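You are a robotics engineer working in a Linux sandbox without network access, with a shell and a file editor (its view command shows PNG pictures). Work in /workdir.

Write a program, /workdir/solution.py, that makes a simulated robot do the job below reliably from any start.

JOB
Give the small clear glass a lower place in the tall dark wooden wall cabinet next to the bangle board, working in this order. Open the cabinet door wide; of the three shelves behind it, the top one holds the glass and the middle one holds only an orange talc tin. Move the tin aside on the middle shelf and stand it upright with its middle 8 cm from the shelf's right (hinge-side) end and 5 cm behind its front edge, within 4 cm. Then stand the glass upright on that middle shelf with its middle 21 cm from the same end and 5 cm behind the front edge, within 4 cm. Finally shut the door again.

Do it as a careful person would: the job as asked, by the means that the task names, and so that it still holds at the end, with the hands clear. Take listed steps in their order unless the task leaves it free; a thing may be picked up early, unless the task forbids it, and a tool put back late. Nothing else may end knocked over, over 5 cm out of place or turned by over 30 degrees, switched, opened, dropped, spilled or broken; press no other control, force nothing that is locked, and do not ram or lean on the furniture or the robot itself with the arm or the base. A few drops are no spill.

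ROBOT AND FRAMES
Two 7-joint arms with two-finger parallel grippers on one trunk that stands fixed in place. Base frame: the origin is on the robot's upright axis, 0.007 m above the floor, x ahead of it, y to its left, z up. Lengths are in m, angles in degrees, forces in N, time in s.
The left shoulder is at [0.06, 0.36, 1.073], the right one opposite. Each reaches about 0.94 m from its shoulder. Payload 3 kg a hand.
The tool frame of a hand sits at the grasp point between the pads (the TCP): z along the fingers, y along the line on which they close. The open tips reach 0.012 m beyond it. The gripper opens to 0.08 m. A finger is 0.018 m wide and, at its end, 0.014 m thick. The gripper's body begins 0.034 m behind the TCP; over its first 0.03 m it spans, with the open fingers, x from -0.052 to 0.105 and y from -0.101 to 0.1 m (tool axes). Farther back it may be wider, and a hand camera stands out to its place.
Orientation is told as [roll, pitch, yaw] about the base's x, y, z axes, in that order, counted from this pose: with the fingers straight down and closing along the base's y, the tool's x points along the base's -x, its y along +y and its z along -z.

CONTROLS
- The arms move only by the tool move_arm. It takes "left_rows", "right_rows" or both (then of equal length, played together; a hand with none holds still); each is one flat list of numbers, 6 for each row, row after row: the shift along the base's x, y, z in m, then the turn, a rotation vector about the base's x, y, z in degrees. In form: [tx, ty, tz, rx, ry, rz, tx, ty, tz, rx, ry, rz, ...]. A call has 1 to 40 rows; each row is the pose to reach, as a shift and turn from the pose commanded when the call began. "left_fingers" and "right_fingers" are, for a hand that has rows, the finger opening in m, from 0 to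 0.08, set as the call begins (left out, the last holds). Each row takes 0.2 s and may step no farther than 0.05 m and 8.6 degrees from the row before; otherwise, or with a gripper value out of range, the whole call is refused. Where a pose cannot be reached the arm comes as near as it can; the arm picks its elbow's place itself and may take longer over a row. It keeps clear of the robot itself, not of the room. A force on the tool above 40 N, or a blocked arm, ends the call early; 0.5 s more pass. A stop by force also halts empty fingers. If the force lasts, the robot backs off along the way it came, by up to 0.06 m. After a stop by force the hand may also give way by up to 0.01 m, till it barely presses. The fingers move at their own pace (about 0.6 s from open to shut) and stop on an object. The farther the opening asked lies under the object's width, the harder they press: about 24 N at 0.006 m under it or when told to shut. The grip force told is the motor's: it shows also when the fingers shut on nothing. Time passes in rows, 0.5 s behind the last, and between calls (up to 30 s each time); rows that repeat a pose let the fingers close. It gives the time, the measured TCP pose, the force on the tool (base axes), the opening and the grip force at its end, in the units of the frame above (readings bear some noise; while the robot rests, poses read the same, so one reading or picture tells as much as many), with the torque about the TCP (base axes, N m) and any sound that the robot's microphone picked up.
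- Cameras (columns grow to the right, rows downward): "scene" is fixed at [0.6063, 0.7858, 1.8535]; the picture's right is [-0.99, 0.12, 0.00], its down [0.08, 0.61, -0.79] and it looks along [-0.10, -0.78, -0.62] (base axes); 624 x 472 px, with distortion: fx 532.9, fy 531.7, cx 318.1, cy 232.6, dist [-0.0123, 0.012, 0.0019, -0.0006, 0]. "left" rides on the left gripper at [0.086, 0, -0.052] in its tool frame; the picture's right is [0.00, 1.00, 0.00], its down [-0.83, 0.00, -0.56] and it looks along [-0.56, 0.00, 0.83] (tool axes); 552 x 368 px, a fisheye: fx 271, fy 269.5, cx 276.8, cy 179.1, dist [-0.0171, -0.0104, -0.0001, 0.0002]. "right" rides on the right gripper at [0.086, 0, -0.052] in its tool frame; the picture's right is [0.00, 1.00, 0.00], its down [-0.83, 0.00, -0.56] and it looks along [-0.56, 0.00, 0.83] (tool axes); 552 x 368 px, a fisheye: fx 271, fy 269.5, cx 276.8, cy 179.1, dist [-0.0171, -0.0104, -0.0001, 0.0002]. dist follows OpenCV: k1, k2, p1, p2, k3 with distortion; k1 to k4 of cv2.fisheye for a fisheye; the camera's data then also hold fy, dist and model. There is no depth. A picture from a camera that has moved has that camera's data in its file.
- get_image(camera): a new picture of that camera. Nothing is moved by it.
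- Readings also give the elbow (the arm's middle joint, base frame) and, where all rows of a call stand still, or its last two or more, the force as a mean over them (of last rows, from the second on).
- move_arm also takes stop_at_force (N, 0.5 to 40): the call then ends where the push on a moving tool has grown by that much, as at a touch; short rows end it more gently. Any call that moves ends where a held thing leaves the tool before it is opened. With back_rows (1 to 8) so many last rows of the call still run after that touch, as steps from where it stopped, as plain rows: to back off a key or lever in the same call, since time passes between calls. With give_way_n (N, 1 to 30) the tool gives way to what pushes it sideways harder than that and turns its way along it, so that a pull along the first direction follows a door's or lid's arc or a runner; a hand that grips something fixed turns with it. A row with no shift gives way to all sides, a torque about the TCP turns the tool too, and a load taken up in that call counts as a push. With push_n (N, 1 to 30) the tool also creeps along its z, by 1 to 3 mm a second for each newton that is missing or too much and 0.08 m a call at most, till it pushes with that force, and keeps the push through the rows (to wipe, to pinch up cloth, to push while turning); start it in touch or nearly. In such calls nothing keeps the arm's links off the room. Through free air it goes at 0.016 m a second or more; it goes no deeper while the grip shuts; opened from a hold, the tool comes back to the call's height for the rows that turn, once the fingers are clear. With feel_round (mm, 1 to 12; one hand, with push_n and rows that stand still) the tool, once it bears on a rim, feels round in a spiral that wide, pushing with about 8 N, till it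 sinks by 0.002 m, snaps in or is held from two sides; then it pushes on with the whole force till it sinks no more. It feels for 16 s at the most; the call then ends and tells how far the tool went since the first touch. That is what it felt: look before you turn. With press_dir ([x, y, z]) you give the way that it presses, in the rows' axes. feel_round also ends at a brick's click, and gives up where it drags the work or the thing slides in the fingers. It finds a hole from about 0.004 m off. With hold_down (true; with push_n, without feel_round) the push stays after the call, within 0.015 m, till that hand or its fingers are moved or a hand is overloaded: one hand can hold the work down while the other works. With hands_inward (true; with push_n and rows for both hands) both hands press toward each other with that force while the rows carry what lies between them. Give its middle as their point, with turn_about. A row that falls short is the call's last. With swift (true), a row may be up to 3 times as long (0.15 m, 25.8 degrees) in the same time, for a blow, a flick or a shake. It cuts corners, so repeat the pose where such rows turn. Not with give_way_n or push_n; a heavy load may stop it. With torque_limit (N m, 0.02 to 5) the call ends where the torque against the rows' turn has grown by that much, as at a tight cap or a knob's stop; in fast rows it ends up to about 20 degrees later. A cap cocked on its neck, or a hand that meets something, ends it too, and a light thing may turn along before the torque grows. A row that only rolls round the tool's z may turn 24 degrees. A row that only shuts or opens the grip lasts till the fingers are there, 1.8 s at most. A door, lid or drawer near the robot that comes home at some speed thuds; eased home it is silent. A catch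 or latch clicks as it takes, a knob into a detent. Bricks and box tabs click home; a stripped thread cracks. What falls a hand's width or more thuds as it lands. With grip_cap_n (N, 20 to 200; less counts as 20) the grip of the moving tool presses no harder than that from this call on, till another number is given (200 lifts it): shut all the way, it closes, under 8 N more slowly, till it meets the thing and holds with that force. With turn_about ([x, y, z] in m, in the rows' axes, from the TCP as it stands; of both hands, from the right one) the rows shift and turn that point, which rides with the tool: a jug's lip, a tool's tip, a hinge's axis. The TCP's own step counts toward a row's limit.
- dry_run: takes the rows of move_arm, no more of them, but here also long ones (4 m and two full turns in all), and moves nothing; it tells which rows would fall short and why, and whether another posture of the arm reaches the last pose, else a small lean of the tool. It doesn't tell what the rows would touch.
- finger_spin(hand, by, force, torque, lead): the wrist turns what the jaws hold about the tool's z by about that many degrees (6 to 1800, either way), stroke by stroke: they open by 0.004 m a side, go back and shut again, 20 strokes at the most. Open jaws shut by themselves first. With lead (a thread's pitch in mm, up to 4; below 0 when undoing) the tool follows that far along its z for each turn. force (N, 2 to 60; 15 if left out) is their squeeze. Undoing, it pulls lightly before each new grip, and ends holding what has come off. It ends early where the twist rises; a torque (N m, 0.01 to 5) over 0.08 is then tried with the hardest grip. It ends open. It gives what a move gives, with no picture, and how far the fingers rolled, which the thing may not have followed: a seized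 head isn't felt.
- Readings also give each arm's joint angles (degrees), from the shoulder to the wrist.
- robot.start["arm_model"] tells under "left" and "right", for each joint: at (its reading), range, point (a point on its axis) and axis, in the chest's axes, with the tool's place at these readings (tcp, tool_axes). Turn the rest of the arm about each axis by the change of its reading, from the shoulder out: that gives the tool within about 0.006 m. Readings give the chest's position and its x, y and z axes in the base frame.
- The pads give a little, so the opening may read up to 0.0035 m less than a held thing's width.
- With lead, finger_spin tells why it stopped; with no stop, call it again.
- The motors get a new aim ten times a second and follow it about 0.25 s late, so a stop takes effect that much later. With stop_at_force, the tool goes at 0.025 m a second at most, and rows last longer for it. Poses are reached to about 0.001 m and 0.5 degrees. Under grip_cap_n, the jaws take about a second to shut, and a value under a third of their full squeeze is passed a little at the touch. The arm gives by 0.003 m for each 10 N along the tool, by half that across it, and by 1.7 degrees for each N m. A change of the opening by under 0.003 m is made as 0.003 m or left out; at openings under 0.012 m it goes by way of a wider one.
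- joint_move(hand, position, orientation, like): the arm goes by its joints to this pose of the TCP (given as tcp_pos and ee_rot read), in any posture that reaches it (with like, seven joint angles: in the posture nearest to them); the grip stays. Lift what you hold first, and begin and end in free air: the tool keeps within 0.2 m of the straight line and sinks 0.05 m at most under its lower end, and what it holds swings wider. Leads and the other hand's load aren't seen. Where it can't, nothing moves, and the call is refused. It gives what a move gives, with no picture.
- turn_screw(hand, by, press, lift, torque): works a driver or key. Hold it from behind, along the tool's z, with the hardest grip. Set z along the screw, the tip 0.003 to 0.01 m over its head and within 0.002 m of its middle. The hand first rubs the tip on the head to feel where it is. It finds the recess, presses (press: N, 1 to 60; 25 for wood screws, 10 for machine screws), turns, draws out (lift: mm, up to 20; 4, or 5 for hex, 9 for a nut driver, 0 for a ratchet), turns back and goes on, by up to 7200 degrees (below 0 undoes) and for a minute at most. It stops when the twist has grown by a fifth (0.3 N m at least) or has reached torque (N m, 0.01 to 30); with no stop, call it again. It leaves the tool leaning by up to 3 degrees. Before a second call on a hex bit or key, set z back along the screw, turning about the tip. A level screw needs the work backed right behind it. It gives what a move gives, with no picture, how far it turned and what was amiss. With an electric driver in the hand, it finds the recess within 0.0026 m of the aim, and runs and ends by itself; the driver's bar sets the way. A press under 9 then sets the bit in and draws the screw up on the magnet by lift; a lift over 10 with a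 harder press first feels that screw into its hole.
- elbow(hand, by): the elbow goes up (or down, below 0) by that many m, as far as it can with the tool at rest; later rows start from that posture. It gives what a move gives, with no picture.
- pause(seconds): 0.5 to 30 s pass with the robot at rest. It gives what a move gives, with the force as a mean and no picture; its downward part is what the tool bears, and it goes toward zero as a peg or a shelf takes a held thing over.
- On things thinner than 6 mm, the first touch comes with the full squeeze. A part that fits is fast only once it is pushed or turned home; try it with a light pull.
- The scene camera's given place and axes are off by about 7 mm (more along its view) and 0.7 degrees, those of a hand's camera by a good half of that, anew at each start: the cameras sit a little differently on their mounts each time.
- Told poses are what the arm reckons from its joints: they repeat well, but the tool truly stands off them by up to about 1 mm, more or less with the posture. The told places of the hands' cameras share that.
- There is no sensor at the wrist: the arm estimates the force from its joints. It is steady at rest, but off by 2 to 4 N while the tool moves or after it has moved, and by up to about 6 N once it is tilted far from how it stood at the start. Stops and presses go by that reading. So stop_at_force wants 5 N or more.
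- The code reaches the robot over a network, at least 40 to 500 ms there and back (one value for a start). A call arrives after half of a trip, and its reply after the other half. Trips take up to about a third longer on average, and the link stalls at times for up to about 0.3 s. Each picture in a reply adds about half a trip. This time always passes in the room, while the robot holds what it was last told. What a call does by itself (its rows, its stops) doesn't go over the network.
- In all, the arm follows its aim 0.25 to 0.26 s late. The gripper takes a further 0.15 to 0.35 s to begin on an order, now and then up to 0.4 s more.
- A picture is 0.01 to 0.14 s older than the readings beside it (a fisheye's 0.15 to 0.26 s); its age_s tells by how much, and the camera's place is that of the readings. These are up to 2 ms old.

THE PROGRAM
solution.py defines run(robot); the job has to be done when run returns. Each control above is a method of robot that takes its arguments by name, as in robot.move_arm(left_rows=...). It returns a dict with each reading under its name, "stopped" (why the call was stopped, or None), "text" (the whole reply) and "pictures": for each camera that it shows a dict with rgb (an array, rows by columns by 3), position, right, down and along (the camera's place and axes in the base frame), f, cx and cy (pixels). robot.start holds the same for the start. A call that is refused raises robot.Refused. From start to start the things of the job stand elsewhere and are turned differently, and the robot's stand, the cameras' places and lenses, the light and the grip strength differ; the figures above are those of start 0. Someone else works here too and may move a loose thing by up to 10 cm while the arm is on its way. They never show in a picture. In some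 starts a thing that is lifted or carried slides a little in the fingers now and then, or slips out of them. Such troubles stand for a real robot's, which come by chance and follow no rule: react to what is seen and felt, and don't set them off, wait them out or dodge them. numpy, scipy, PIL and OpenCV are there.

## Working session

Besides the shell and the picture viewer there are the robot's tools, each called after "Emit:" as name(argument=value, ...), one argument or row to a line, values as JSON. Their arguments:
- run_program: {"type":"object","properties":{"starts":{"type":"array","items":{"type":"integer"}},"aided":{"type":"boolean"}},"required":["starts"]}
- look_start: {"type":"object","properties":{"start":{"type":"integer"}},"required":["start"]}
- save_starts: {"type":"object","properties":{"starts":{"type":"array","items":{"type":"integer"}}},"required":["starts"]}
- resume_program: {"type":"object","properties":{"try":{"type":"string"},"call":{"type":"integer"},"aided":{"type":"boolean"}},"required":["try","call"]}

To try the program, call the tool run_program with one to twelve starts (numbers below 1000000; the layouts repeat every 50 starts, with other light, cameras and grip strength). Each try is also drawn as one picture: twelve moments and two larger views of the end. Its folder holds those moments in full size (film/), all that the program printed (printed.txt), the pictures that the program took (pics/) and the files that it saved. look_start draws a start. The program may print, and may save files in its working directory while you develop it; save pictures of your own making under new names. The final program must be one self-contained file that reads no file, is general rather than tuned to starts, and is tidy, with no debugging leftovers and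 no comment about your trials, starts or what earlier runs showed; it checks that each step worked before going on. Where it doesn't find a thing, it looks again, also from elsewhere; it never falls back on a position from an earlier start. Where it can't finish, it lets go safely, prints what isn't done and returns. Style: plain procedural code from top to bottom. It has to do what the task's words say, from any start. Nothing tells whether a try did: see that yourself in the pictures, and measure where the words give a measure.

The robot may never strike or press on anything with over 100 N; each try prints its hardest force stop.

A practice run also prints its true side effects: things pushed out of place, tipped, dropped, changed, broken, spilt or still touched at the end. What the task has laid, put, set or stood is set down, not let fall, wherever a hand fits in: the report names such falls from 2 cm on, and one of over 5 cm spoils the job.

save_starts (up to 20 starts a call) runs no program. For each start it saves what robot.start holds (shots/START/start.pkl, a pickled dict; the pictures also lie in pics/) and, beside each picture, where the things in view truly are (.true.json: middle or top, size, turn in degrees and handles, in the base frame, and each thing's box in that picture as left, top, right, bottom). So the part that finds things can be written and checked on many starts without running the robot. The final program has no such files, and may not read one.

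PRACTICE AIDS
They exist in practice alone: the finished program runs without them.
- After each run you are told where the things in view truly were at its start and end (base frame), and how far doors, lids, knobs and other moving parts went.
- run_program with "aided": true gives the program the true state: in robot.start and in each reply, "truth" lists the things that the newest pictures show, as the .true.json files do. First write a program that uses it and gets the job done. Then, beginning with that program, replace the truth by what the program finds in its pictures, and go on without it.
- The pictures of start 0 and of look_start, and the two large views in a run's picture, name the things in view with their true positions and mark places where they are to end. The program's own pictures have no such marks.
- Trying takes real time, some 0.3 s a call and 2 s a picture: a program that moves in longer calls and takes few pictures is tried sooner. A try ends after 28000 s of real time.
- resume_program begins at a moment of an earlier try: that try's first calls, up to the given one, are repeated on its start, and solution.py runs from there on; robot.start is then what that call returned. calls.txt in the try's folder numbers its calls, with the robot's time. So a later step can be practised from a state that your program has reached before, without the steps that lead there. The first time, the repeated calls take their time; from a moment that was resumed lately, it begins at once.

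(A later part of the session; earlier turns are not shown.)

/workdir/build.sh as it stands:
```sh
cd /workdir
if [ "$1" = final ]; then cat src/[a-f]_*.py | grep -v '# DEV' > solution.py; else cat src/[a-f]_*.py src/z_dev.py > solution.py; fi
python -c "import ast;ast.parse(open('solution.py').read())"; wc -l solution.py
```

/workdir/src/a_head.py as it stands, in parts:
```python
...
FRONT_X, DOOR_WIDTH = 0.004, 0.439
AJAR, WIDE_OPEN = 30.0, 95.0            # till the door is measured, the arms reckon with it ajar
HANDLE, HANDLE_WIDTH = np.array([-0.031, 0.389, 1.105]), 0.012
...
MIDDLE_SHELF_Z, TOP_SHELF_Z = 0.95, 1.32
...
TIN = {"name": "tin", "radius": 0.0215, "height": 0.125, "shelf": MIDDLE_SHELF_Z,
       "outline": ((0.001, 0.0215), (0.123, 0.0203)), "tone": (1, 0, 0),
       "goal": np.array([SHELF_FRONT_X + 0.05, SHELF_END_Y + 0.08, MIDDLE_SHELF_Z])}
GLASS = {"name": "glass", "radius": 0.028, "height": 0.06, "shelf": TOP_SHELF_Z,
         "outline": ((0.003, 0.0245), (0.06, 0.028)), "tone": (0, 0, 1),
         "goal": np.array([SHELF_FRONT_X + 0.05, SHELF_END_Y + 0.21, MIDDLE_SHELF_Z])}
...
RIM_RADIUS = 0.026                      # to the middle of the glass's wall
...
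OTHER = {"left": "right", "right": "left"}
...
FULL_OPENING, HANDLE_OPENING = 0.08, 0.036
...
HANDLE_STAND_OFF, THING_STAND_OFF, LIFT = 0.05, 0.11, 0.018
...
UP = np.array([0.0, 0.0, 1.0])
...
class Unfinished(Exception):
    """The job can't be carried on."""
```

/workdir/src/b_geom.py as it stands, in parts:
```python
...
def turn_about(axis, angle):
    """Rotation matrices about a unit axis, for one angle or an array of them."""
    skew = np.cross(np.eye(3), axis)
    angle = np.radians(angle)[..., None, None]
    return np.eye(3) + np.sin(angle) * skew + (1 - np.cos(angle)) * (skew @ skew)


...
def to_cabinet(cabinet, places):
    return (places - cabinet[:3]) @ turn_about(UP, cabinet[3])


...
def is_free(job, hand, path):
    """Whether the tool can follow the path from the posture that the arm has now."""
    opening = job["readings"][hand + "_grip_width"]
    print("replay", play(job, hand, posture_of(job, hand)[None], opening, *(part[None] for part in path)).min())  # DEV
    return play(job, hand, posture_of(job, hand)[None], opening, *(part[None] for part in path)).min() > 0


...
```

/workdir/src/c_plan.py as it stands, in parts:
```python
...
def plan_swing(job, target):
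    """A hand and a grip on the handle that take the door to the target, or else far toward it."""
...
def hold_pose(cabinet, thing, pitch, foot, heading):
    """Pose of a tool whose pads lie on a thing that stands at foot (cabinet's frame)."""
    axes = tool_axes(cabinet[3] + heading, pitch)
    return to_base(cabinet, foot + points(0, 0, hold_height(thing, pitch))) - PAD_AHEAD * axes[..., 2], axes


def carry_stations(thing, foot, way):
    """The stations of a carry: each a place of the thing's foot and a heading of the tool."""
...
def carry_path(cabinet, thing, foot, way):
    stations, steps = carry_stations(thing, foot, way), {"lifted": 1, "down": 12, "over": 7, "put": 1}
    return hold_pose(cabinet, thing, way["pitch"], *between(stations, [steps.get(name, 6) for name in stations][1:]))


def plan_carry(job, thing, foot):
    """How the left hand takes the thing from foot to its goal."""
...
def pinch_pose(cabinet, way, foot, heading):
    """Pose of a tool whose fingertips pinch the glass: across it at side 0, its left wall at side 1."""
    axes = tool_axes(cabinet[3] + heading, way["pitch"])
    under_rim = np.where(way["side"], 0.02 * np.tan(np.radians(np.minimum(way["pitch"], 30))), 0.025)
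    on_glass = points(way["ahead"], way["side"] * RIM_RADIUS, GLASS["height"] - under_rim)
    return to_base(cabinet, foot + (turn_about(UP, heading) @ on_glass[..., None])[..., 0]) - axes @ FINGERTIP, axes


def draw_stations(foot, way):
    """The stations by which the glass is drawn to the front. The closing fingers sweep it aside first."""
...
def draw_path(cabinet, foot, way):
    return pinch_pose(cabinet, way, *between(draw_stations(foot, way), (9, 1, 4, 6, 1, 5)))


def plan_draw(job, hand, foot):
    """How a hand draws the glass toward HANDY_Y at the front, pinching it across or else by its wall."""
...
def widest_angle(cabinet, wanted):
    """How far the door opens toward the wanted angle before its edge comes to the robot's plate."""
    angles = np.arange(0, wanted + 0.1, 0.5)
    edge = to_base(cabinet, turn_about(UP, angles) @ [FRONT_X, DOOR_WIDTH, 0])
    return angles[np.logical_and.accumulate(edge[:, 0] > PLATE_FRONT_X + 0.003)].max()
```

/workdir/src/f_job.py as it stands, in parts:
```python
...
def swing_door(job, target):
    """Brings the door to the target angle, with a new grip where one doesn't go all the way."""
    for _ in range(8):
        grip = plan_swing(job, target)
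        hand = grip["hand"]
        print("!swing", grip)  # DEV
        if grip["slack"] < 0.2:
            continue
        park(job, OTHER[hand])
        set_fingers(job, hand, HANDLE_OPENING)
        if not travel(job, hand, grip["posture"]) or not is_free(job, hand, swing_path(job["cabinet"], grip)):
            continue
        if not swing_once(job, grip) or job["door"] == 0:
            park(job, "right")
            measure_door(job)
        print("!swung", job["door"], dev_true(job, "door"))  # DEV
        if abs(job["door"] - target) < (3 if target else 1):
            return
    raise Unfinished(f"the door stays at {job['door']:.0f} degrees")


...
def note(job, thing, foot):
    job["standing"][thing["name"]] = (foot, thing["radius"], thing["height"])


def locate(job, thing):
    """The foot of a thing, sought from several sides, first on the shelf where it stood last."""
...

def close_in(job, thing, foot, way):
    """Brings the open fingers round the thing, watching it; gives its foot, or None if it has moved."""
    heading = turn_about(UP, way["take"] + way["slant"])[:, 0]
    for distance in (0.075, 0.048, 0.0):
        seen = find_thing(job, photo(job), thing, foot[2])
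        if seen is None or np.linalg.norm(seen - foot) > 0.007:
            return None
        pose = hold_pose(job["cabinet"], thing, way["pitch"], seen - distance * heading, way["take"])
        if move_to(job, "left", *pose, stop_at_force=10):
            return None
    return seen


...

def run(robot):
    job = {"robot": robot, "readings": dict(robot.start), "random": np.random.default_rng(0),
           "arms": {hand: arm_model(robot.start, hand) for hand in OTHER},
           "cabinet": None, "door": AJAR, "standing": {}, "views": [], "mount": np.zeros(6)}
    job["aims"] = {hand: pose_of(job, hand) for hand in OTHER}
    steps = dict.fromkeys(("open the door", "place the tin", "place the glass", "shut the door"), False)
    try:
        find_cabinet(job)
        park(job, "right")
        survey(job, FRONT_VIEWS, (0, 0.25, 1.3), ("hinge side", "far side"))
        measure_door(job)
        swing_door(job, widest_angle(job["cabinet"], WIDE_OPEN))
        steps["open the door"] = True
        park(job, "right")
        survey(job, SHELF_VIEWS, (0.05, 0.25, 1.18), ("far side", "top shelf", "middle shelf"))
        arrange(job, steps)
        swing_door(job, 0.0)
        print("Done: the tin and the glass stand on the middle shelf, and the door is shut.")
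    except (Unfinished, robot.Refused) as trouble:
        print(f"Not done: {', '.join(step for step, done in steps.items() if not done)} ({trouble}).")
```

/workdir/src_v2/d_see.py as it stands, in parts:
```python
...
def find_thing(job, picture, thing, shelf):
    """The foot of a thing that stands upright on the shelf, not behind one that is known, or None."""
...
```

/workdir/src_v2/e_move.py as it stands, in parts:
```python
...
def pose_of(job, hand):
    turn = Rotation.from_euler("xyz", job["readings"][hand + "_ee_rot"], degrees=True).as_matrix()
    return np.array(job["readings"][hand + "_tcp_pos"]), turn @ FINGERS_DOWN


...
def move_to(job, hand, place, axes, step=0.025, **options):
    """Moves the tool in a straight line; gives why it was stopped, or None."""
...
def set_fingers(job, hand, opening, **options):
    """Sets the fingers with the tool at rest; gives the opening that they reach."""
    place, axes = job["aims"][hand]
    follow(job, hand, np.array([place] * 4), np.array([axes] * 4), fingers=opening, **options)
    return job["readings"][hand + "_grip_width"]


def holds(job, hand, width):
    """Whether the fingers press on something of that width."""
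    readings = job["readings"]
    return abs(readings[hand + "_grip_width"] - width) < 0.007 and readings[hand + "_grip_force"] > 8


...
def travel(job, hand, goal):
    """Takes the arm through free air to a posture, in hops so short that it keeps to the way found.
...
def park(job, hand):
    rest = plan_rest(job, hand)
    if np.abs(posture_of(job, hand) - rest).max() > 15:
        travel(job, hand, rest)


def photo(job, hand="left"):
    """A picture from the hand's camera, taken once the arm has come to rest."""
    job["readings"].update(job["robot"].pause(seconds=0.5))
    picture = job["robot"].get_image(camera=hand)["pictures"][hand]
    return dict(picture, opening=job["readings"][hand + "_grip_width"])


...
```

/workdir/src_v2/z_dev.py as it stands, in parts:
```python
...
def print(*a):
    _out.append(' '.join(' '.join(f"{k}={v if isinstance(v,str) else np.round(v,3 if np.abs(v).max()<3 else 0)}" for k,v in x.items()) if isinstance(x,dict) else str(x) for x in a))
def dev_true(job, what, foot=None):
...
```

```bash
cd /workdir && cat src/d_see.py
```

```text
# ---------------------------------------------------------------- seeing

# What the cabinet and its surroundings look like: a rough colour and a flat box, in its frame.
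DARK_WOOD, PALE_WOOD, WALL, CARD = (62, 50, 42), (150, 115, 65), (175, 150, 130), (170, 170, 165)
LANDMARKS = [
    (DARK_WOOD, (0, 0, 0.01, 0.4, 0.6, 1.6)),               # door
    ((65, 28, 36), (0.215, 0.215, -0.64, -0.1, 1.04, 1.6)),  # bangle board
    (WALL, (0.22, 0.22, -0.4, -0.1, 0.87, 1.02)),
    (WALL, (0.22, 0.22, -0.78, -0.67, 1.04, 1.6)),
    (PALE_WOOD, (-0.17, -0.1, -0.66, -0.06, 0.85, 0.85)),   # counter's top
    (PALE_WOOD, (-0.1, 0.2, -0.38, -0.32, 0.85, 0.85)),
    (DARK_WOOD, (-0.16, -0.16, -0.64, -0.07, 0.3, 0.8)),    # counter's front
    (CARD, (-0.01, -0.01, 0.5, 0.62, 0.85, 1.03)),          # panel with cards
    (CARD, (-0.01, -0.01, 0.5, 0.8, 1.15, 1.33)),
    (DARK_WOOD, (0, 0, 0.47, 0.82, 1.05, 1.13)),
    (DARK_WOOD, (0, 0, 0.47, 0.7, 0.6, 0.82))]
# The pale front edges of the cabinet's boards: the two ends of the middle line, and the way across.
STRIP_WIDTH = 0.018
STRIPS = {"hinge side": ((0.004, -0.0115, 1.0), (0.004, -0.0115, 1.6), (0, 1, 0)),
          "far side": ((0.003, 0.45, 1.0), (0.003, 0.45, 1.6), (0, 1, 0)),
          "top shelf": ((0.028, 0.03, 1.3095), (0.028, 0.41, 1.3095), (0, 0, 1)),
          "middle shelf": ((0.028, 0.03, 0.9395), (0.028, 0.41, 0.9395), (0, 0, 1))}


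def camera_axes(picture):
    return np.column_stack([picture["right"], picture["down"], picture["along"]])


def sample(picture, image, places):
    """Values of a hand camera's image at places in the base frame, and which of them are in view."""
    x, y, z = np.moveaxis((places - picture["position"]) @ camera_axes(picture), -1, 0)
    aside = np.hypot(x, y) + 1e-9
    angle = np.arctan2(aside, z)
    bent = angle * np.polyval([*picture["dist"][::-1], 1], angle ** 2)
    across, down = bent * x / aside, bent * y / aside
    column, row = picture["cx"] + picture["f"] * across, picture["cy"] + picture["fy"] * down
    behind_hand = (down > 0.56) | ((down > 0.22) & (np.abs(across) > picture["opening"] * 4.5 - 0.04))
    seen = (angle < 0.98) & (row > 1) & ~behind_hand
    maps = [part.reshape(len(part), -1).astype(np.float32) for part in (column, row)]
    values = cv2.remap(image, *maps, cv2.INTER_LINEAR, borderMode=cv2.BORDER_REPLICATE)
    return values.reshape(seen.shape + image.shape[2:]), seen


def log_colours(picture, blur):
    return np.log(cv2.GaussianBlur(picture["rgb"].astype(np.float32), (0, 0), blur) + 8)


def masked_mean(values, mask, axis):
    return (values * mask).sum(axis=axis) / np.maximum(mask.sum(axis=axis), 1)


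def rough_cabinet(pictures, random):
    """The cabinet's pose under which the landmarks fit the pictures best, and that fit (1 at most)."""
    spots, colours = [], []
    for colour, box in LANDMARKS:
        low, high = np.reshape(box, (3, 2)).T
        count = int(120 * np.sqrt(np.prod(np.sort(high - low)[1:])))
        spots.append(random.uniform(low, high, (count, 3)))
        colours += [colour] * count
    tones = np.array([[1 / 3, 1 / 3, 1 / 3], [1.5, -1.5, 0], [0, 1.5, -1.5]], np.float32).T
    spots, expected = np.vstack(spots), np.log(np.array(colours) + 8) @ tones
    images = [log_colours(picture, 3) @ tones for picture in pictures]
    poses = random.uniform([0.3, -0.6, 0, -55], [1.0, 0.6, 0, 55], (12000, 4))
    for spread in (1, 0.7, 0.4, 0.2, 0.1, 0):
        places = spots @ turn_about(UP, poses[:, 3]).transpose(0, 2, 1) + poses[:, None, :3]
        score, total = 0, 0
        for picture, image in zip(pictures, images):
            values, seen = sample(picture, image, places)
            error = values - expected
            error -= np.clip(masked_mean(error, seen[..., None], 1), -0.5, 0.5)[:, None]
            score = score + ((np.exp(-(error ** 2).sum(axis=2) / 0.18) - 0.25) * seen).sum(axis=1)
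            total = total + seen.sum(axis=1)
        order = np.argsort(-score)[:50]
        best, fit = poses[order[0]], score[order[0]] / max(total[order[0]], 150) + 0.25
        poses = np.repeat(poses[order], 30, axis=0) + spread * random.normal(0, [0.03, 0.03, 0, 4], (1500, 4))
    return best, fit


def remounted(picture, mount):
    """The picture with its camera shifted and turned by the error of its mount."""
    axes = camera_axes(picture)
    right, down, along = (axes @ Rotation.from_rotvec(mount[3:], degrees=True).as_matrix()).T
    return dict(picture, position=picture["position"] + axes @ mount[:3], right=right, down=down, along=along)


def strip_sights(picture, cabinet, strip, reach):
    """Rays, in the camera's axes, to the middle of a pale strip, sought within reach of its place."""
    start, end, across = np.array(strip)
    offsets = np.arange(-reach - STRIP_WIDTH, reach + STRIP_WIDTH, 0.0005)
    middles = np.linspace(start, end, 12 * 8).reshape(12, 8, 1, 3)
    paleness = picture["rgb"].astype(np.float32) @ np.float32([0.6, 0.6, -0.8])
    values, seen = sample(picture, paleness, to_base(cabinet, middles + offsets[:, None] * across))
    profiles = cv2.GaussianBlur(values.mean(axis=1), (25, 1), 4)
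    slopes, half = np.gradient(profiles, axis=1), round(STRIP_WIDTH / 0.001)
    rise, fall = slopes[:, :-2 * half], -slopes[:, 2 * half:]
    strength = np.sqrt(np.maximum(rise, 0) * np.maximum(fall, 0))
    found = seen.all(axis=(1, 2)) & (strength.max(axis=1) > 0.5)
    places = middles.mean(axis=(1, 2)) + offsets[half + strength.argmax(axis=1), None] * across
    rays = (to_base(cabinet, places[found]) - picture["position"]) @ camera_axes(picture)
    return rays / np.linalg.norm(rays, axis=1, keepdims=True)


def fit_cabinet(job):
    """Fits the cabinet's pose and the left camera's mount to the pale strips in all views so far.

    Gives the name of a strip for each view in which it lies where the fit has it.
    """
    def misses(guess):
        for picture, name, rays in sights:
            picture = remounted(picture, guess[4:])
            normal = np.cross(*(to_base(guess[:4], np.array(STRIPS[name][:2])) - picture["position"]))
            yield picture["f"] * rays @ camera_axes(picture).T @ normal / np.linalg.norm(normal)

    def errors(guess):
        return np.concatenate([*misses(guess), (guess - expected) / spreads])

    expected = np.r_[job["cabinet"] * [1, 1, 0, 1], np.zeros(6)]
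    spreads = np.array([0.05, 0.05, 0.01, 4, 0.003, 0.003, 0.004, 0.3, 0.3, 0.3])
    for reach, loss in ((0.05, "soft_l1"), (0.02, "soft_l1"), (0.004, "cauchy")):
        sights = [(picture, name, strip_sights(remounted(picture, job["mount"]), job["cabinet"], STRIPS[name], reach))
                  for picture, names in job["views"] for name in names]
        guess = least_squares(errors, np.r_[job["cabinet"], job["mount"]], x_scale=spreads, loss=loss).x
        job["cabinet"], job["mount"] = guess[:4], guess[4:]
    job["sights"] = sights; job["misses"] = list(misses(guess))  # DEV
    return [name for (_, name, _), miss in zip(sights, misses(guess)) if (np.abs(miss) < 1.5).sum() >= 3]


def find_door(job, pictures, angles):
    """The angle at which the door's wood grain agrees between two pictures, or None."""
    grains, turns = [], turn_about(UP, angles)
    for picture in pictures:
        picture = remounted(picture, job["mount"])
        eye = to_cabinet(job["cabinet"], picture["position"]) @ turns
        face = points(np.where(eye[:, 0] < 0, *DOOR_BOX[:2])[:, None, None], np.arange(0.15, 0.42, 0.001),
                      np.arange(1.2, 1.6, 0.004)[:, None])
        places = to_base(job["cabinet"], face @ turns.transpose(0, 2, 1)[:, None])
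        image = log_colours(picture, 0.5).mean(axis=2)
        grain = []
        for values, seen in (sample(picture, image, sheet) for sheet in places):
            fine, coarse = (cv2.GaussianBlur(values, (0, 0), blur, sigmaY=1.5) for blur in (1.5, 6))
            grain.append((np.clip(fine - coarse, -0.05, 0.05) * seen).ravel())
        grains.append(grain / np.sqrt(np.square(grain).sum(axis=1, keepdims=True) + 0.1))
    agreement = (grains[0] * grains[1]).sum(axis=1)
    best = angles[agreement.argmax()]
    rival = agreement[np.abs(angles - best) > 3].max()
    print("!door", best, round(agreement.max(), 2), round(rival, 2), dev_true(job, "door"))  # DEV
    return best if agreement.max() > max(1.6 * rival, 0.15) else None


def outline(thing, feet, eye, grow):
    """Points round the outline that a thing, grown by that much, shows to the eye from each foot."""
    (low, low_radius), (high, high_radius) = thing["outline"]
    x, y, z = np.moveaxis(eye - feet, -1, 0)[..., None]
    radius_at_eye = low_radius + (high_radius - low_radius) * (z - low) / (high - low)
    side = np.arccos(np.clip(radius_at_eye / np.hypot(x, y), 0, 1))
    run, ones = np.linspace(-1, 1, 10), np.ones(10)
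    top = np.where(z > high, np.pi + (np.pi - side) * run, side * run)
    angle = np.arctan2(y, x) + np.concatenate([side * ones, -side * ones, side * run, top], axis=-1)
    share = np.r_[0.5 + 0.45 * run, 0.5 + 0.45 * run, 0 * ones, ones]
    radius = low_radius + share * (high_radius - low_radius) + grow
    height = low - grow + share * (high - low + 2 * grow)
    return feet[:, None] + points(radius * np.cos(angle), radius * np.sin(angle), height)


def find_thing(job, picture, thing, shelf):
    """The foot of a thing that stands upright on the shelf, not behind one that is known, or None."""
    picture = remounted(picture, job["mount"])
    eye, tone = to_cabinet(job["cabinet"], picture["position"]), np.float32(thing["tone"])

    def contrast(image, feet, grow):
        inner, _ = sample(picture, image, to_base(job["cabinet"], outline(thing, feet, eye, -grow)))
        outer, seen = sample(picture, image, to_base(job["cabinet"], outline(thing, feet, eye, grow)))
        return (inner - outer) * seen, np.maximum(seen.mean(axis=1), 0.7)

    feet = points(np.arange(0.03, 0.21, 0.003)[:, None], np.arange(0.02, 0.42, 0.003), shelf).reshape(-1, 3)
    for name, shape in job["standing"].items():
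        if name != thing["name"]:
            sights = np.linspace(eye, feet + np.mean(thing["outline"], axis=0)[0] * UP, 30)
            feet = feet[cylinder_gap(sights, *shape).min(axis=0) > 0]
    steps, share = contrast(log_colours(picture, 0.7) @ tone, feet, 0.004)
    fits = np.clip(steps / 0.4, -1, 1).mean(axis=1) / share
    rival = fits[np.linalg.norm(feet - feet[fits.argmax()], axis=1) > 0.05].max()  # DEV
    if fits.max() < 0.88:
        print("!unseen", thing["name"], feet[fits.argmax()], round(fits.max(), 2), dev_true(job, thing["name"], feet[fits.argmax()]))  # DEV
        return None
    nearby = np.linspace(-0.02, 0.02, 81)
    feet = feet[fits.argmax()] + points(nearby[:, None], nearby, 0).reshape(-1, 3)
    steps, share = contrast(cv2.GaussianBlur(picture["rgb"] @ tone, (0, 0), 1), feet, 0.0015)
    print("!" * int(fits.max() < 0.95 or rival > 0.88 and "can" not in thing["name"]) + "see", thing["name"], feet[steps.mean(axis=1).argmax()], round(fits.max(), 2), round(rival, 2), dev_true(job, thing["name"], feet[steps.mean(axis=1).argmax()]))  # DEV
    return feet[steps.mean(axis=1).argmax()]
```

```bash
cd /workdir && cat t1.py && cat harness.py && cat tb.sh && cat ev.py && cat map3.py && cat off1.py && ls runs | tail -20
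```

```text
def _run(robot):
    job = resume_job(robot, '019_start11'); hand = 'left'
    foot = locate(job, GLASS); without = dict(job, standing={k: v for k, v in job['standing'].items() if k != 'glass'})
    way = plan_draw(without, hand, foot); print('!!', way)
    way['pitch'] = np.float64(17); way['ahead'] = .004
    set_fingers(job, hand, min(FULL_OPENING, 2 * (way['sweep'] + RIM_RADIUS - 0.007)))
    travel(job, hand, way['posture'])
    P = {n: pinch_pose(job['cabinet'], way, *s) for n, s in draw_stations(foot, way).items()}
    def say(n): print('!!', n, job['readings'][hand + '_grip_width'], job['readings'][hand + '_grip_force'], job['readings'][hand + '_force'], job['readings']['stopped'], glass_now(job, hand))
    for n in ('before', 'above', 'at'): move_to(job, hand, *P[n], stop_at_force=8); say(n)
    for w in (0.04, 0.02, 0.0):
        set_fingers(job, hand, w, grip_cap_n=20); say('close')
    for n in ('front', 'put'): move_to(job, hand, *P[n], stop_at_force=8); say(n)
    set_fingers(job, hand, .02); say('open')
    for n in ('over', 'away'): move_to(job, hand, *P[n], stop_at_force=8); say(n)


import sys, re; sys.path.insert(0, '/workdir'); import kin
def resume_job(robot, run):
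    n = int(run.split('start')[1]); st = kin.log('/workdir/runs/' + run)[0][2]
    l = [l for l in open(f'/workdir/runs/{run}/dev.txt') if l.startswith('!survey')][-1]; a = re.findall(r'\[([^\]]*)\]', l)
    D = [t for t in st['truth'] if t['name'] == 'dark cabinet door'][0]; p = np.array(D['pivot']); h = np.array(D['handles'][0])
    cabinet = np.r_[p, np.degrees(np.arctan2(-(h-p)[0], (h-p)[1])) - D['now'] - 4.6] + np.array(a[1].split(), float) / [1e3, 1e3, 1e3, 1]
    job = {"robot": robot, "readings": dict(st, **robot.pause(seconds=0.5)), "random": np.random.default_rng(0),
           "arms": {hand: arm_model(st, hand) for hand in OTHER}, "cabinet": cabinet, "door": 95.0, "standing": {}, "views": [],
           "mount": np.array(a[2].split(), float) / np.repeat([1e3, 1], 3)}
    job["aims"] = {hand: pose_of(job, hand) for hand in OTHER}
    return job
def glass_now(job, hand='left'):
    T = job['robot'].get_image(camera=hand)['truth']
    return [((to_cabinet(job['cabinet'], np.array(t['centre'])) - .03 * UP).round(3).tolist(), t['tilt']) for t in T if t['name'] == 'blending glass']
cd /workdir; cat src/[a-f]_*.py src/z_dev.py harness.py $1 > solution.py
import sys,glob,re,kin,numpy as np
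from kin import Rz
from scipy.spatial.transform import Rotation as R
for run in sorted(glob.glob(sys.argv[1]),key=lambda r:(r[:8],int(r.split('start')[1]))):
    L=kin.log(run); D=[t for n,k,r in L for t in r.get('truth',[]) if t['name']=='dark cabinet door'][0]
    p=np.array(D['pivot']); h=np.array(D['handles'][0]); yaw=np.degrees(np.arctan2(-(h-p)[0],(h-p)[1]))-D['now']-4.6
    rd={}; last={}; ev=[]; rel={}; cans={}
    for i,(n,k,r) in enumerate(L):
        if n!='get_image': rd.update(r)
        for t in r.get('truth') or []:
            H={'talc tin':.125,'blending glass':.06,'body spray can':.17}.get(t['name'])
            if not H or t['centre'][2]>1.7: continue
            c=(np.array(t['centre'])-p)@Rz(yaw)-[0,0,H/2]; nm=t['name'].split()[-1]
            if nm=='can':
                if c[1]<.29 and c[2]>1.2: cans.setdefault(0,c); cans[1]=c
                continue
            if nm=='tin' and abs(t['size'][2]-.125)>.001 and t['tilt']<5: continue
            held=rd['left_grip_force']>8 and np.linalg.norm(np.array(t['centre'])-rd['left_tcp_pos'])<.09
            if held:
                A=R.from_euler('xyz',rd['left_ee_rot'],degrees=True).as_matrix(); q=(np.array(t['centre'])-rd['left_tcp_pos'])@A
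                if nm in rel and np.linalg.norm(q-rel[nm])>.003: ev.append(f"{i}:slide {nm} {((q-rel[nm])@A.T*1e3).round()} tilt{t['tilt']}")
                rel[nm]=q
            else:
                if nm in last and np.linalg.norm(c-last[nm][0])>.006: ev.append(f"{i}:{'fell' if nm in rel else 'jump'} {nm} {last[nm][0].round(3)}->{c.round(3)} tilt{t['tilt']}")
                rel.pop(nm,None)
            last[nm]=(c,t['tilt'])
    txt=open(run+'/dev.txt').read()
    e=lambda nm,g:f"{((last[nm][0]-g)*1e3).round().astype(int)}{'' if last[nm][1]<3 else ' TILT'}"
    print(run[5:],'OK ' if 'Done:' in txt else 'BAD',e('tin',[.082,.09,.95]),e('glass',[.082,.22,.95]),'can',cans[0][:2].round(3),round(np.linalg.norm(cans[1]-cans[0])*1e3),'sl',[float(x) for x in re.findall(r'!(?:carry|swing).*slack=(\S+)',txt)][:6],*ev)
import sys,pickle
from off1 import *
P=[(.070,.055),(.099,.065),(.114,.08),(.076,.044),(.135,.09)]
for s in map(int,sys.argv[1:]):
    job=mk(s); c=job['cabinet']; row=[]
    job['standing']['c1']=(np.array([.058,.246,1.32]),.024,.17);job['standing']['c2']=(np.array([.058,.32,1.32]),.024,.17)
    for hand,door in (('left',95),('right',108)):
        job['door']=widest_angle(c,door)
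        job['readings'][OTHER[hand]+'_joint angles']=plan_rest(job,OTHER[hand])
        for p in P:
            foot=np.r_[p,1.32]; b=plan_draw(job,hand,foot)
            row.append('%.1f/%d/%2d'%(b['slack'],b['pitch'],b['y']*100+.5) if b['slack']>0 else '   --    ')
        row.append('|')
    print('%2d'%s,*row,flush=True)
import sys,time
from kin import load,cab
exec(''.join(open('src/'+f).read() for f in ['a_head.py','b_geom.py','c_plan.py']).replace('print("swing", plans[-1])','print("  swing",fmt(plans[-1]))'))
np.set_printoptions(suppress=True,linewidth=200,precision=3)
def fmt(p): return ' '.join(f"{k}={v if isinstance(v,str) else np.round(v,2 if np.abs(v).max()<3 else 0)}" for k,v in p.items() if k!='merit')
def mk(s):
    d=load(s); p,yaw,now=cab(s); r=dict(d)
    for h in OTHER: r[h+'_joint angles']=PARKED
    r['left_joint angles']=[18.1, -42.3, 6.9, 124.9, -15.5, 56.3, 28.3]
    return dict(readings=r,arms={h:arm_model(d,h) for h in OTHER},cabinet=np.r_[p,yaw],door=now,standing={},random=np.random.default_rng(0))
if __name__=='__main__':
  for s in map(int,sys.argv[1:]):
    job=mk(s); t=time.time(); tg=widest_angle(job['cabinet'],95); print('START',s,job['cabinet'],tg)
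    for k in range(3):
        g=plan_swing(job,tg); job['door']=g['to']
        if abs(job['door']-tg)<.1: break
    job['door']=tg
    print('  tin',fmt(plan_carry(job,TIN,np.array([.09,.22,.95]))))
    job['standing']['c1']=(np.array([.056,.246,1.32]),.024,.17);job['standing']['c2']=(np.array([.056,.32,1.32]),.024,.17)
    job['standing']['tin']=(TIN['goal'],.0215,.125)
    print('  glass',fmt(plan_carry(job,GLASS,np.array([.073,.138,1.32]))),round(time.time()-t))
019_start8
019_start9
020_start13
020_start14
020_start15
020_start17
020_start18
020_start19
020_start20
020_start21
020_start22
020_start23
020_start24
020_start25
021_start20
022_start20
023_start7
024_start7
025_start7
026_start11
```

```bash
cd /workdir && cp -r src src_v3 && python - <<'E'
import re
p='src/f_job.py'; s=open(p).read()
a=s.index('def close_in'); b=s.index('def run(robot)')
new='''def without(job, thing):
    """The job with that thing left out of the obstacles."""
    return dict(job, standing={name: shape for name, shape in job["standing"].items() if name != thing["name"]})


def close_in(job, thing, foot, way):
    """Brings the open fingers round the thing, watching it; gives its foot, or None if it has moved."""
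    heading = turn_about(UP, way["take"] + way["slant"])[:, 0]
    for distance in (0.075, 0.048, 0.0):
        seen = find_thing(job, photo(job), thing, foot[2])
        if seen is None or np.linalg.norm(seen - foot) > 0.007:
            return None
        pose = hold_pose(job["cabinet"], thing, way["pitch"], seen - distance * heading, way["take"])
        if move_to(job, "left", *pose, stop_at_force=10):
            return None
    return seen


def set_down(job, place, axes):
    """Lowers the held thing till the shelf bears it; an early touch is felt for a second time."""
    for _ in range(2):
        move_to(job, "left", place - 0.006 * UP, axes, step=0.003, stop_at_force=5)
        if pose_of(job, "left")[0][2] < place[2] + 0.003:
            return


def carry(job, thing, poses):
    """Carries the held thing through the stations and lowers it; where that is stopped, takes it back."""
    names = [name for name in ("lifted", "out", "down", "over") if name in poses]
    for index, name in enumerate(names):
        stopped = move_to(job, "left", *poses[name], step=0.006 if name == "lifted" else 0.02)
        photo(job)  # DEV
        if not holds(job, "left", 2 * thing["radius"]):
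            return
        if stopped:
            for earlier in reversed(names[:index]):
                move_to(job, "left", *poses[earlier])
            set_down(job, *poses["at"])
            return
    set_down(job, *poses["put"])


def move_thing(job, thing, foot, way):
    """One try at taking the thing from foot to its goal; the hand ends empty before the shelves."""
    set_fingers(job, "left", FULL_OPENING)
    if not go_to_start(without(job, thing), job, way, carry_path(job["cabinet"], thing, foot, way)):
        return
    foot = close_in(job, thing, foot, way)
    if foot is not None:
        poses = {name: hold_pose(job["cabinet"], thing, way["pitch"], *station)
                 for name, station in carry_stations(thing, foot, way).items()}
        photo(job)  # DEV
        set_fingers(job, "left", 0.0, grip_cap_n=30)
        if holds(job, "left", 2 * thing["radius"]):
            carry(job, thing, poses)
        set_fingers(job, "left", FULL_OPENING)
        photo(job)  # DEV
        x, y, z = to_cabinet(job["cabinet"], pose_of(job, "left")[0])
        note(job, thing, np.array([x, y, TOP_SHELF_Z if z > TOP_SHELF_Z else MIDDLE_SHELF_Z]))
    place, axes = job["aims"]["left"]
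    back = np.cross(axes[:, 1], UP)
    move_to(job, "left", place + (0.06 if foot is None else THING_STAND_OFF) * back + LIFT * UP, axes)
    photo(job)  # DEV


def feel_through(job, hand, poses):
    """Moves gently from pose to pose, and back the same way at a touch; gives whether it got through."""
    passed = [job["aims"][hand]]
    for pose in poses:
        if move_to(job, hand, *pose, stop_at_force=8):
            for earlier in reversed(passed):
                move_to(job, hand, *earlier)
            return False
        photo(job, hand)  # DEV
        passed.append(pose)
    return True


def pinch_and_draw(job, foot, way):
    """Pinches the glass if it still stands at foot, slides it along the shelf and lets go."""
    hand = way["hand"]
    seen = find_thing(job, photo(job, hand), GLASS, foot[2])
    if seen is None or np.linalg.norm(seen - foot) > 0.015:
        return
    poses = {name: pinch_pose(job["cabinet"], way, *station) for name, station in draw_stations(foot, way).items()}
    if not feel_through(job, hand, [poses["above"], poses["at"]]):
        return
    for opening in (0.04, 0.02, 0.0):
        set_fingers(job, hand, opening, grip_cap_n=20)
    photo(job, hand)  # DEV
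    drawn = feel_through(job, hand, [poses["front"], poses["put"]])
    set_fingers(job, hand, 0.02 if way["side"] else FULL_OPENING)
    for name in ("over", "away") if drawn else ("above", "before"):
        move_to(job, hand, *poses[name], step=0.01)
        photo(job, hand)  # DEV


def draw_forward(job, foot):
    """One try at drawing the glass from where no full grip fits to the front of its shelf."""
    way = plan_draw(without(job, GLASS), "left", foot)
    print("!draw", foot, way)  # DEV
    if way["slack"] < 0.3:
        swing_door(job, widest_angle(job["cabinet"], WIDEST_OPEN))
        way = max((plan_draw(without(job, GLASS), hand, foot) for hand in OTHER), key=lambda plan: plan["merit"])
        print("!draw", foot, way)  # DEV
    if way["slack"] < 0.1:
        raise Unfinished("the glass stands out of reach")
    park(job, OTHER[way["hand"]])
    astride = 2 * (way["sweep"] + RIM_RADIUS - 0.007)
    set_fingers(job, way["hand"], min(astride, FULL_OPENING) if way["side"] else FULL_OPENING)
    if go_to_start(without(job, GLASS), job, way, draw_path(job["cabinet"], foot, way)):
        pinch_and_draw(job, foot, way)
    park(job, "right")


def arrange(job, steps):
    """Moves the tin and then the glass, till a fresh look shows both upright at their goals."""
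    for _ in range(10):
        for thing in (TIN, GLASS):
            foot = locate(job, thing)
            steps[f"place the {thing['name']}"] = placed = np.linalg.norm(foot - thing["goal"]) < 0.02
            if not placed:
                break
        else:
            return
        way = plan_carry(without(job, thing), thing, foot)
        print("!carry", thing["name"], foot, way)  # DEV
        if way["slack"] < 0.3 and foot[2] == TOP_SHELF_Z:
            draw_forward(job, foot)
        elif way["slack"] > 0.1:
            move_thing(job, thing, foot, way)
    raise Unfinished(f"the {thing['name']} can't be brought to its place")


'''
s=s[:a]+new+s[b:]
s=s.replace('''    if not go_to_start(without(job, thing), job, way, carry_path(job["cabinet"], thing, foot, way)):
        return
''','''    path = carry_path(job["cabinet"], thing, foot, way)
    if not travel(job, "left", way["posture"]) or not is_free(without(job, thing), "left", path):
        return
''')
s=s.replace('''    park(job, OTHER[way["hand"]])
    astride = 2 * (way["sweep"] + RIM_RADIUS - 0.007)
    set_fingers(job, way["hand"], min(astride, FULL_OPENING) if way["side"] else FULL_OPENING)
    if go_to_start(without(job, GLASS), job, way, draw_path(job["cabinet"], foot, way)):
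''','''    hand, path = way["hand"], draw_path(job["cabinet"], foot, way)
    astride = 2 * (way["sweep"] + RIM_RADIUS - 0.007)
    park(job, OTHER[hand])
    set_fingers(job, hand, min(astride, FULL_OPENING) if way["side"] else FULL_OPENING)
    if travel(job, hand, way["posture"]) and is_free(without(job, GLASS), hand, path):
''')
s=s.replace('''    for _ in range(8):
        grip = plan_swing(job, target)
''','''    for _ in range(8):
        if abs(job["door"] - target) < (3 if target else 1):
            return
        grip = plan_swing(job, target)
''').replace('''        print("!swung", job["door"], dev_true(job, "door"))  # DEV
        if abs(job["door"] - target) < (3 if target else 1):
            return
''','''        print("!swung", job["door"], dev_true(job, "door"))  # DEV
''')
open(p,'w').write(s)
p='src/a_head.py'; s=open(p).read()
s=s.replace('''AJAR, WIDE_OPEN = 30.0, 95.0            # till the door is measured, the arms reckon with it ajar''','''AJAR = 30.0                             # how the arms reckon with the door till it is measured
WIDE_OPEN, WIDEST_OPEN = 95.0, 108.0''')
open(p,'w').write(s)
E
sed -i 's/!(?:carry|swing)/!(?:carry|swing|draw)/; s/\[:6\],\*ev/[:12],*ev/' ev.py; sh build.sh
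```

```text
1110 solution.py
```

Emit:
run_program(
  starts=[7,11,13,14,24],
  aided=true,
)

```text
start 7: the program ran to its end; ended at 395 s after 258 calls; force stops 0; side effects: none; picture: runs/027_start7/film.png
truly, at the start (base frame, m): dark cabinet door middle [0.671, 0.11, 1.111], turned to 9.6 degrees (shut 0.0, open 110.0); talc tin middle [0.764, 0.109, 1.011], turned -91.0 degrees; blending glass middle [0.753, 0.03, 1.349], turned -91.0 degrees
truly, at the end (base frame, m): dark cabinet door middle [0.708, 0.111, 1.111], turned to -0.0 degrees (shut 0.0, open 110.0); earring card middle [0.689, 0.45, 1.511], turned -91.0 degrees; soap box middle [0.762, 0.17, 1.716], turned -89.0 degrees; necklace card middle [0.689, 0.45, 1.241], turned -91.0 degrees; talc tin middle [0.771, 0.091, 1.774], turned -91.0 degrees; talc tin middle [0.771, 0.026, 1.774], turned -90.0 degrees; talc tin middle [0.765, -0.037, 1.774], turned -90.0 degrees
truly, parts that move: dark cabinet door turns from 0 (shut) to 110 (open) degrees: 9.6 at the start, -0 to 95.4 on the way, -0 at the end; turntable switch slides from 0 (shut) to 2 (open) mm: -0 at the start, -0 to -0 on the way, -0 at the end; turntable plate turns from 0 (shut) to 360 (open) degrees: -0 at the start, -0 to -0 on the way, -0 at the end
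Done: the tin and the glass stand on the middle shelf, and the door is shut.

start 11: the program ran to its end; ended at 419 s after 271 calls; force stops 0; side effects: none; picture: runs/027_start11/film.png
truly, at the start (base frame, m): dark cabinet door middle [0.713, 0.175, 1.118], turned to 0.0 degrees (shut 0.0, open 110.0); bangle middle [0.926, -0.459, 1.281], turned -85.0 degrees; bangle middle [0.899, -0.18, 1.451], turned -85.0 degrees; bangle middle [0.961, -0.455, 1.281], turned -85.0 degrees; bangle middle [0.947, -0.316, 1.451], turned -85.0 degrees; bangle middle [0.934, -0.177, 1.281], turned -85.0 degrees; bangle middle [0.934, -0.177, 1.451], turned -85.0 degrees; turntable switch middle [0.636, -0.275, 0.882], slid to -0.0 (shut 0.0, open 0.002); earring card middle [0.969, -0.455, 1.133], turned -85.0 degrees; glass cleaner trigger middle [0.906, -0.491, 1.036], turned to -0.0 degrees (shut 0.0, open 20.0); earring card middle [0.942, -0.176, 1.133], turned -85.0 degrees
truly, at the end (base frame, m): dark cabinet door middle [0.713, 0.175, 1.118], turned to -0.0 degrees (shut 0.0, open 110.0); earring card middle [0.658, 0.51, 1.518], turned -85.0 degrees; soap box middle [0.761, 0.239, 1.711], turned -82.0 degrees; soap box middle [0.753, 0.336, 1.723], turned -81.0 degrees; soap box middle [0.806, 0.243, 1.723], turned -86.0 degrees; necklace card middle [0.658, 0.51, 1.248], turned -85.0 degrees; talc tin middle [0.778, 0.162, 1.781], turned -85.0 degrees; talc tin middle [0.785, 0.097, 1.781], turned -84.0 degrees; talc tin middle [0.836, 0.167, 1.781], turned -89.0 degrees; talc tin middle [0.785, 0.034, 1.781], turned -84.0 degrees
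truly, parts that move: dark cabinet door turns from 0 (shut) to 110 (open) degrees: 0 at the start, 0 to 94.1 on the way, -0 at the end; turntable switch slides from 0 (shut) to 2 (open) mm: -0 at the start, -0 to -0 on the way, -0 at the end; glass cleaner trigger turns from 0 (shut) to 20 (open) degrees: -0 at the start, -0 to -0 on the way, -0 at the end; turntable plate turns from 0 (shut) to 360 (open) degrees: -0 at the start, -0 to -0 on the way, -0 at the end
Done: the tin and the glass stand on the middle shelf, and the door is shut.

start 13: the program ran to its end; ended at 378 s after 257 calls; force stops 0; side effects: none; picture: runs/027_start13/film.png
truly, at the start (base frame, m): dark cabinet door middle [0.638, -0.024, 1.107], turned to 20.6 degrees (shut 0.0, open 110.0); talc tin middle [0.776, -0.032, 1.008], turned -97.0 degrees; dark cabinet middle shelf top [0.83, -0.039, 0.945], turned -97.0 degrees; blending glass middle [0.756, -0.111, 1.345], turned -97.0 degrees; necklace card middle [0.735, 0.315, 1.238], turned -97.0 degrees; hair clip card middle [0.756, 0.494, 1.238], turned -97.0 degrees; earring card middle [0.735, 0.315, 1.508], turned -97.0 degrees; necklace card middle [0.756, 0.494, 1.508], turned -97.0 degrees; body spray can middle [0.778, 0.069, 1.4], turned -98.0 degrees; necklace card middle [0.757, 0.697, 1.378], turned -97.0 degrees; necklace card middle [0.765, 0.695, 1.234], turned -97.0 degrees; necklace card middle [0.735, 0.315, 0.938], turned -97.0 degrees; body spray can middle [0.77, -0.004, 1.4], turned -94.0 degrees
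truly, at the end (base frame, m): dark cabinet door middle [0.716, -0.025, 1.107], turned to -0.0 degrees (shut 0.0, open 110.0); earring card middle [0.735, 0.315, 1.508], turned -97.0 degrees; necklace card middle [0.735, 0.315, 1.238], turned -97.0 degrees; talc tin middle [0.777, -0.051, 1.77], turned -97.0 degrees; talc tin middle [0.77, -0.115, 1.77], turned -96.0 degrees; talc tin middle [0.835, -0.058, 1.77], turned -101.0 degrees; talc tin middle [0.757, -0.178, 1.77], turned -96.0 degrees
truly, parts that move: dark cabinet door turns from 0 (shut) to 110 (open) degrees: 20.6 at the start, -0 to 95.4 on the way, -0 at the end; turntable switch slides from 0 (shut) to 2 (open) mm: -0 at the start, -0 to -0 on the way, -0 at the end; turntable plate turns from 0 (shut) to 360 (open) degrees: -0 at the start, -0 to -0 on the way, -0 at the end
Done: the tin and the glass stand on the middle shelf, and the door is shut.

start 14: the program ran to its end; ended at 448 s after 288 calls; force stops 0; side effects: none; picture: runs/027_start14/film.png
truly, at the start (base frame, m): dark cabinet door middle [0.747, 0.07, 1.12], turned to 0.0 degrees (shut 0.0, open 110.0); necklace card middle [0.717, 0.409, 1.25], turned -89.0 degrees; earring card middle [0.717, 0.409, 1.52], turned -89.0 degrees; hair clip card middle [0.713, 0.589, 1.25], turned -89.0 degrees; necklace card middle [0.713, 0.589, 1.52], turned -89.0 degrees; necklace card middle [0.717, 0.409, 0.95], turned -89.0 degrees; bangle middle [0.915, -0.576, 1.283], turned -89.0 degrees; bangle middle [0.946, -0.436, 1.453], turned -89.0 degrees; earring card middle [0.951, -0.295, 1.135], turned -89.0 degrees; turntable switch middle [0.639, -0.373, 0.884], slid to -0.0 (shut 0.0, open 0.002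); bangle middle [0.915, -0.576, 1.453], turned -89.0 degrees; turntable plate middle [0.747, -0.37, 0.898], turned to -0.0 degrees (shut 0.0, open 360.0)
truly, at the end (base frame, m): dark cabinet door middle [0.747, 0.07, 1.12], turned to -0.0 degrees (shut 0.0, open 110.0); earring card middle [0.717, 0.409, 1.52], turned -89.0 degrees; soap box middle [0.799, 0.229, 1.725], turned -85.0 degrees; soap box middle [0.8, 0.131, 1.74], turned 3.0 degrees; necklace card middle [0.717, 0.409, 1.25], turned -89.0 degrees; soap box middle [0.845, 0.132, 1.74], turned 131.0 degrees; talc tin middle [0.811, 0.053, 1.783], turned -89.0 degrees; talc tin middle [0.813, -0.012, 1.783], turned -88.0 degrees; talc tin middle [0.869, 0.054, 1.783], turned -93.0 degrees
truly, parts that move: dark cabinet door turns from 0 (shut) to 110 (open) degrees: 0 at the start, 0 to 95.1 on the way, -0 at the end; turntable switch slides from 0 (shut) to 2 (open) mm: -0 at the start, -0 to -0 on the way, -0 at the end; turntable plate turns from 0 (shut) to 360 (open) degrees: -0 at the start, -0 to -0 on the way, -0 at the end
Done: the tin and the glass stand on the middle shelf, and the door is shut.

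start 24: the program ran to its end; ended at 448 s after 259 calls; force stops 0; side effects: none; picture: runs/027_start24/film.png
truly, at the start (base frame, m): dark cabinet door middle [0.625, 0.023, 1.113], turned to 10.4 degrees (shut 0.0, open 110.0); necklace card middle [0.66, 0.362, 1.243], turned -93.0 degrees; hair clip card middle [0.67, 0.542, 1.243], turned -93.0 degrees; earring card middle [0.66, 0.362, 1.513], turned -93.0 degrees; necklace card middle [0.66, 0.362, 0.943], turned -93.0 degrees; necklace card middle [0.657, 0.745, 1.383], turned -93.0 degrees; necklace card middle [0.665, 0.744, 1.239], turned -93.0 degrees
truly, at the end (base frame, m): dark cabinet door middle [0.665, 0.022, 1.113], turned to -0.0 degrees (shut 0.0, open 110.0); earring card middle [0.66, 0.362, 1.513], turned -93.0 degrees; necklace card middle [0.66, 0.362, 1.243], turned -93.0 degrees
truly, parts that move: dark cabinet door turns from 0 (shut) to 110 (open) degrees: 10.4 at the start, -0 to 95.3 on the way, -0 at the end; turntable switch slides from 0 (shut) to 2 (open) mm: -0 at the start, -0 to -0 on the way, -0 at the end; turntable plate turns from 0 (shut) to 360 (open) degrees: -0 at the start, -0 to -0 on the way, -0 at the end
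Done: the tin and the glass stand on the middle shelf, and the door is shut.
```

```bash
cd /workdir && python ev.py 'runs/027_*'; for s in 7 11 13 14 24; do echo == $s; grep -E '^!(carry|draw|unseen|landed|REF)' runs/027_start$s/dev.txt | cut -c1-330; done
```

```text
027_start7 OK  [ 0  2 -1] [0 0 0] can [0.06  0.247] 0 sl [1.75, 1.968, 1.189, 2.01] 147:slide tin [  1.   0. -18.] tilt3
027_start11 OK  [1 0 0] [ 0 -1  0] can [0.058 0.246] 0 sl [1.966, 1.994, 1.163, 1.198, 1.997]
027_start13 OK  [-1  0  0] [-1  1  0] can [0.064 0.247] 0 sl [1.998, 1.989, 1.206, 2.043]
027_start14 OK  [ 0 -2  0] [-2 -1  0] can [0.056 0.246] 0 sl [1.673, 2.013, 1.164, 2.122]
027_start24 OK  [-1  1  0] [-1  1  0] can [0.06  0.246] 0 sl [1.306, 1.911, 1.161, 1.412]
== 7
!REFUSED joint_move it found no way there; nothing moved [ 42.  -8.  24.  91. -70. 109. -61.]
!carry tin [0.07 0.22 0.95] pitch=21.0 take=-0.998 slant=0.676 put=-41.0 out=-27.0 down=-24.0 out x=-0.058 out y=0.0 down y=0.193 hand=left posture=[ -46.   22.   74.  127. -131.   41.  -53.] slack=1.968 merit=20.0
!landed left [   4.    1.   27.  133. -129.   40.  -41.] [  20.1    0.6   11.1  132.9 -128.6   40.   -41.4]
!carry glass [0.06 0.14 1.32] pitch=16.0 take=-0.058 slant=-5.0 put=2.895 out=-13.0 down=9.0 out x=-0.042 out y=0.035 down y=0.259 hand=left posture=[ -59.   30.  111.  106. -101.   56.  -96.] slack=1.189 merit=19.0
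== 11
!REFUSED joint_move it found no way there; nothing moved [ 41.  -9.  22.  91. -70. 112. -63.]
!carry tin [0.068  0.2195 0.95  ] pitch=23.0 take=-0.445 slant=-0.372 put=-41.0 out=-43.0 down=9.0 out x=-0.08 out y=-0.005 down y=0.183 hand=left posture=[ -57.   16.   79.  129. -126.   39.  -53.] slack=1.994 merit=20.0
!carry glass [0.0575 0.1395 1.32  ] pitch=15.0 take=0.138 slant=-0.356 put=-0.791 out=-21.0 down=-8.0 out x=-0.039 out y=0.034 down y=0.214 hand=left posture=[-87.  15. 124. 107. -89.  45. -94.] slack=1.163 merit=19.0
!carry glass [0.058  0.1395 1.32  ] pitch=16.0 take=-0.345 slant=-0.963 put=10.0 out=-0.796 down=9.0 out x=-0.065 out y=0.003 down y=0.214 hand=left posture=[-103.   11.  136.  107.  -82.   39.  -97.] slack=1.198 merit=19.0
!landed right [-75. -71.  73.  79.  28.  52. -29.] [-72.6 -63.   79.3  80.3  13.7  49.6 -22.2]
!landed right [-70. -71.  57.  84.   3.  68. -38.] [-56.8 -43.9  75.4  82.1 -36.3  75.2 -17.5]
== 13
!landed left [ 62.  -2.  17.  93. -67. 101. -81.] [ 45.6  -2.8  32.8  92.7 -66.4  99.9 -81. ]
!landed left [ 64.  -1.  15.  92. -84. 100. -87.] [ 45.5  -0.8  33.6  91.6 -83.4 100.1 -86.9]
!landed left [ 59.  -0.  20.  91. -88. 100. -88.] [ 45.5  -0.5  33.8  91.6 -87.7 100.  -88.4]
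!landed left [ 66.  -0.  13.  91. -90. 100. -89.] [ 45.6  -0.1  33.9  91.5 -89.9 100.3 -89.3]
!landed left [ 60.   0.  20.  91. -91. 100. -90.] [ 45.7   0.2  34.   91.1 -90.7 100.4 -89.8]
!landed left [ 64.   0.  16.  91. -91. 100. -90.] [ 45.7   0.1  34.   91.3 -91.4 100.4 -90. ]
!landed left [ 64.  -3.  -7.  69. -11.  85.  46.] [47.7 -2.7  8.7 69.4 -9.8 85.1 45.4]
!carry tin [0.074  0.2195 0.95  ] pitch=31.0 take=-22.0 slant=-0.694 put=-44.0 out=10.0 down=-37.0 out x=-0.067 out y=0.034 down y=0.219 hand=left posture=[ -26.   32.   55.  107. -126.   11.  -78.] slack=1.989 merit=20.0
!carry glass [0.064  0.1395 1.32  ] pitch=16.0 take=-0.847 slant=-0.669 put=-0.853 out=-10.0 down=1.6 out x=-0.079 out y=0.027 down y=0.2 hand=left posture=[ -90.  -14.  123.   91.  -58.   25. -105.] slack=1.206 merit=19.0
!landed right [-70. -62.  78.  94.  63.  39.  -4.] [-66.6 -47.5  86.3  96.3  40.4  29.3   6.3]
== 14
!landed left [ 59.  -0.  17.  91. -53. 101. -75.] [ 37.3  -0.7  38.4  91.2 -52.6 101.3 -75.5]
!landed left [ 57.   1.  17.  90. -72. 102. -82.] [ 37.    1.7  37.9  89.7 -73.  102.3 -82.1]
!landed left [ 50.   2.  24.  89. -79. 102. -84.] [ 37.2   2.7  37.7  89.1 -80.1 103.  -84.3]
!landed left [ 71.   3.   3.  88. -89. 102. -88.] [ 57.4   3.2  16.6  88.5 -89.6 102.8 -87.9]
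!landed left [ 92.   0. -43.  58. -25. 105.  45.] [ 76.9   0.4 -26.9  57.7 -25.1 105.2  45.5]
!landed right [ 37. -66. -45. 122. -10.  83. -38.] [  8.4 -45.  -37.  121.1  15.6  84.6 -61. ]
!carry tin [0.068 0.22  0.95 ] pitch=32.0 take=-23.0 slant=0.686 put=-43.0 out=-13.0 down=-41.0 out x=-0.076 out y=0.023 down y=0.17 hand=left posture=[ -36.   27.   56.  110. -124.    8.  -77.] slack=2.013 merit=20.0
!carry glass [0.058  0.1395 1.32  ] pitch=16.0 take=0.058 slant=0.046 put=3.0 out=-19.0 down=-7.0 out x=-0.049 out y=0.024 down y=0.175 hand=left posture=[ -33.   30.   90.   91. -102.   60.  -99.] slack=1.164 merit=19.0
== 24
!landed left [ 70.   1.  14.  88. -70. 111. -82.] [ 56.6   1.5  27.6  88.3 -70.  111.4 -82. ]
!landed left [ 78.   1.  -1.  57. -45. 120.  54.] [ 65.5   0.6  11.   57.8 -45.4 119.8  54.7]
!landed left [ 79.  30. -21.  26. -42. 126.  83.] [ 74.   30.   -7.7  25.6 -50.9 127.9  84. ]
!landed left [ 56.   5.   9.  59. -42. 111.  76.] [ 66.7   4.6  -3.3  59.4 -41.1 110.5  75.4]
!carry tin [0.0705 0.2195 0.95  ] pitch=23.0 take=5.0 slant=-1.187 put=-40.0 out=-24.0 down=-8.0 out x=-0.047 out y=0.021 down y=0.199 hand=left posture=[ -11.   13.   50.  124. -112.   45.  -53.] slack=1.911 merit=20.0
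!carry glass [0.0595 0.1395 1.32  ] pitch=16.0 take=0.026 slant=-4.0 put=1.062 out=-32.0 down=-9.0 out x=-0.066 out y=0.005 down y=0.17 hand=left posture=[ -42.   30.  107.  102. -102.   65.  -95.] slack=1.161 merit=19.0
```

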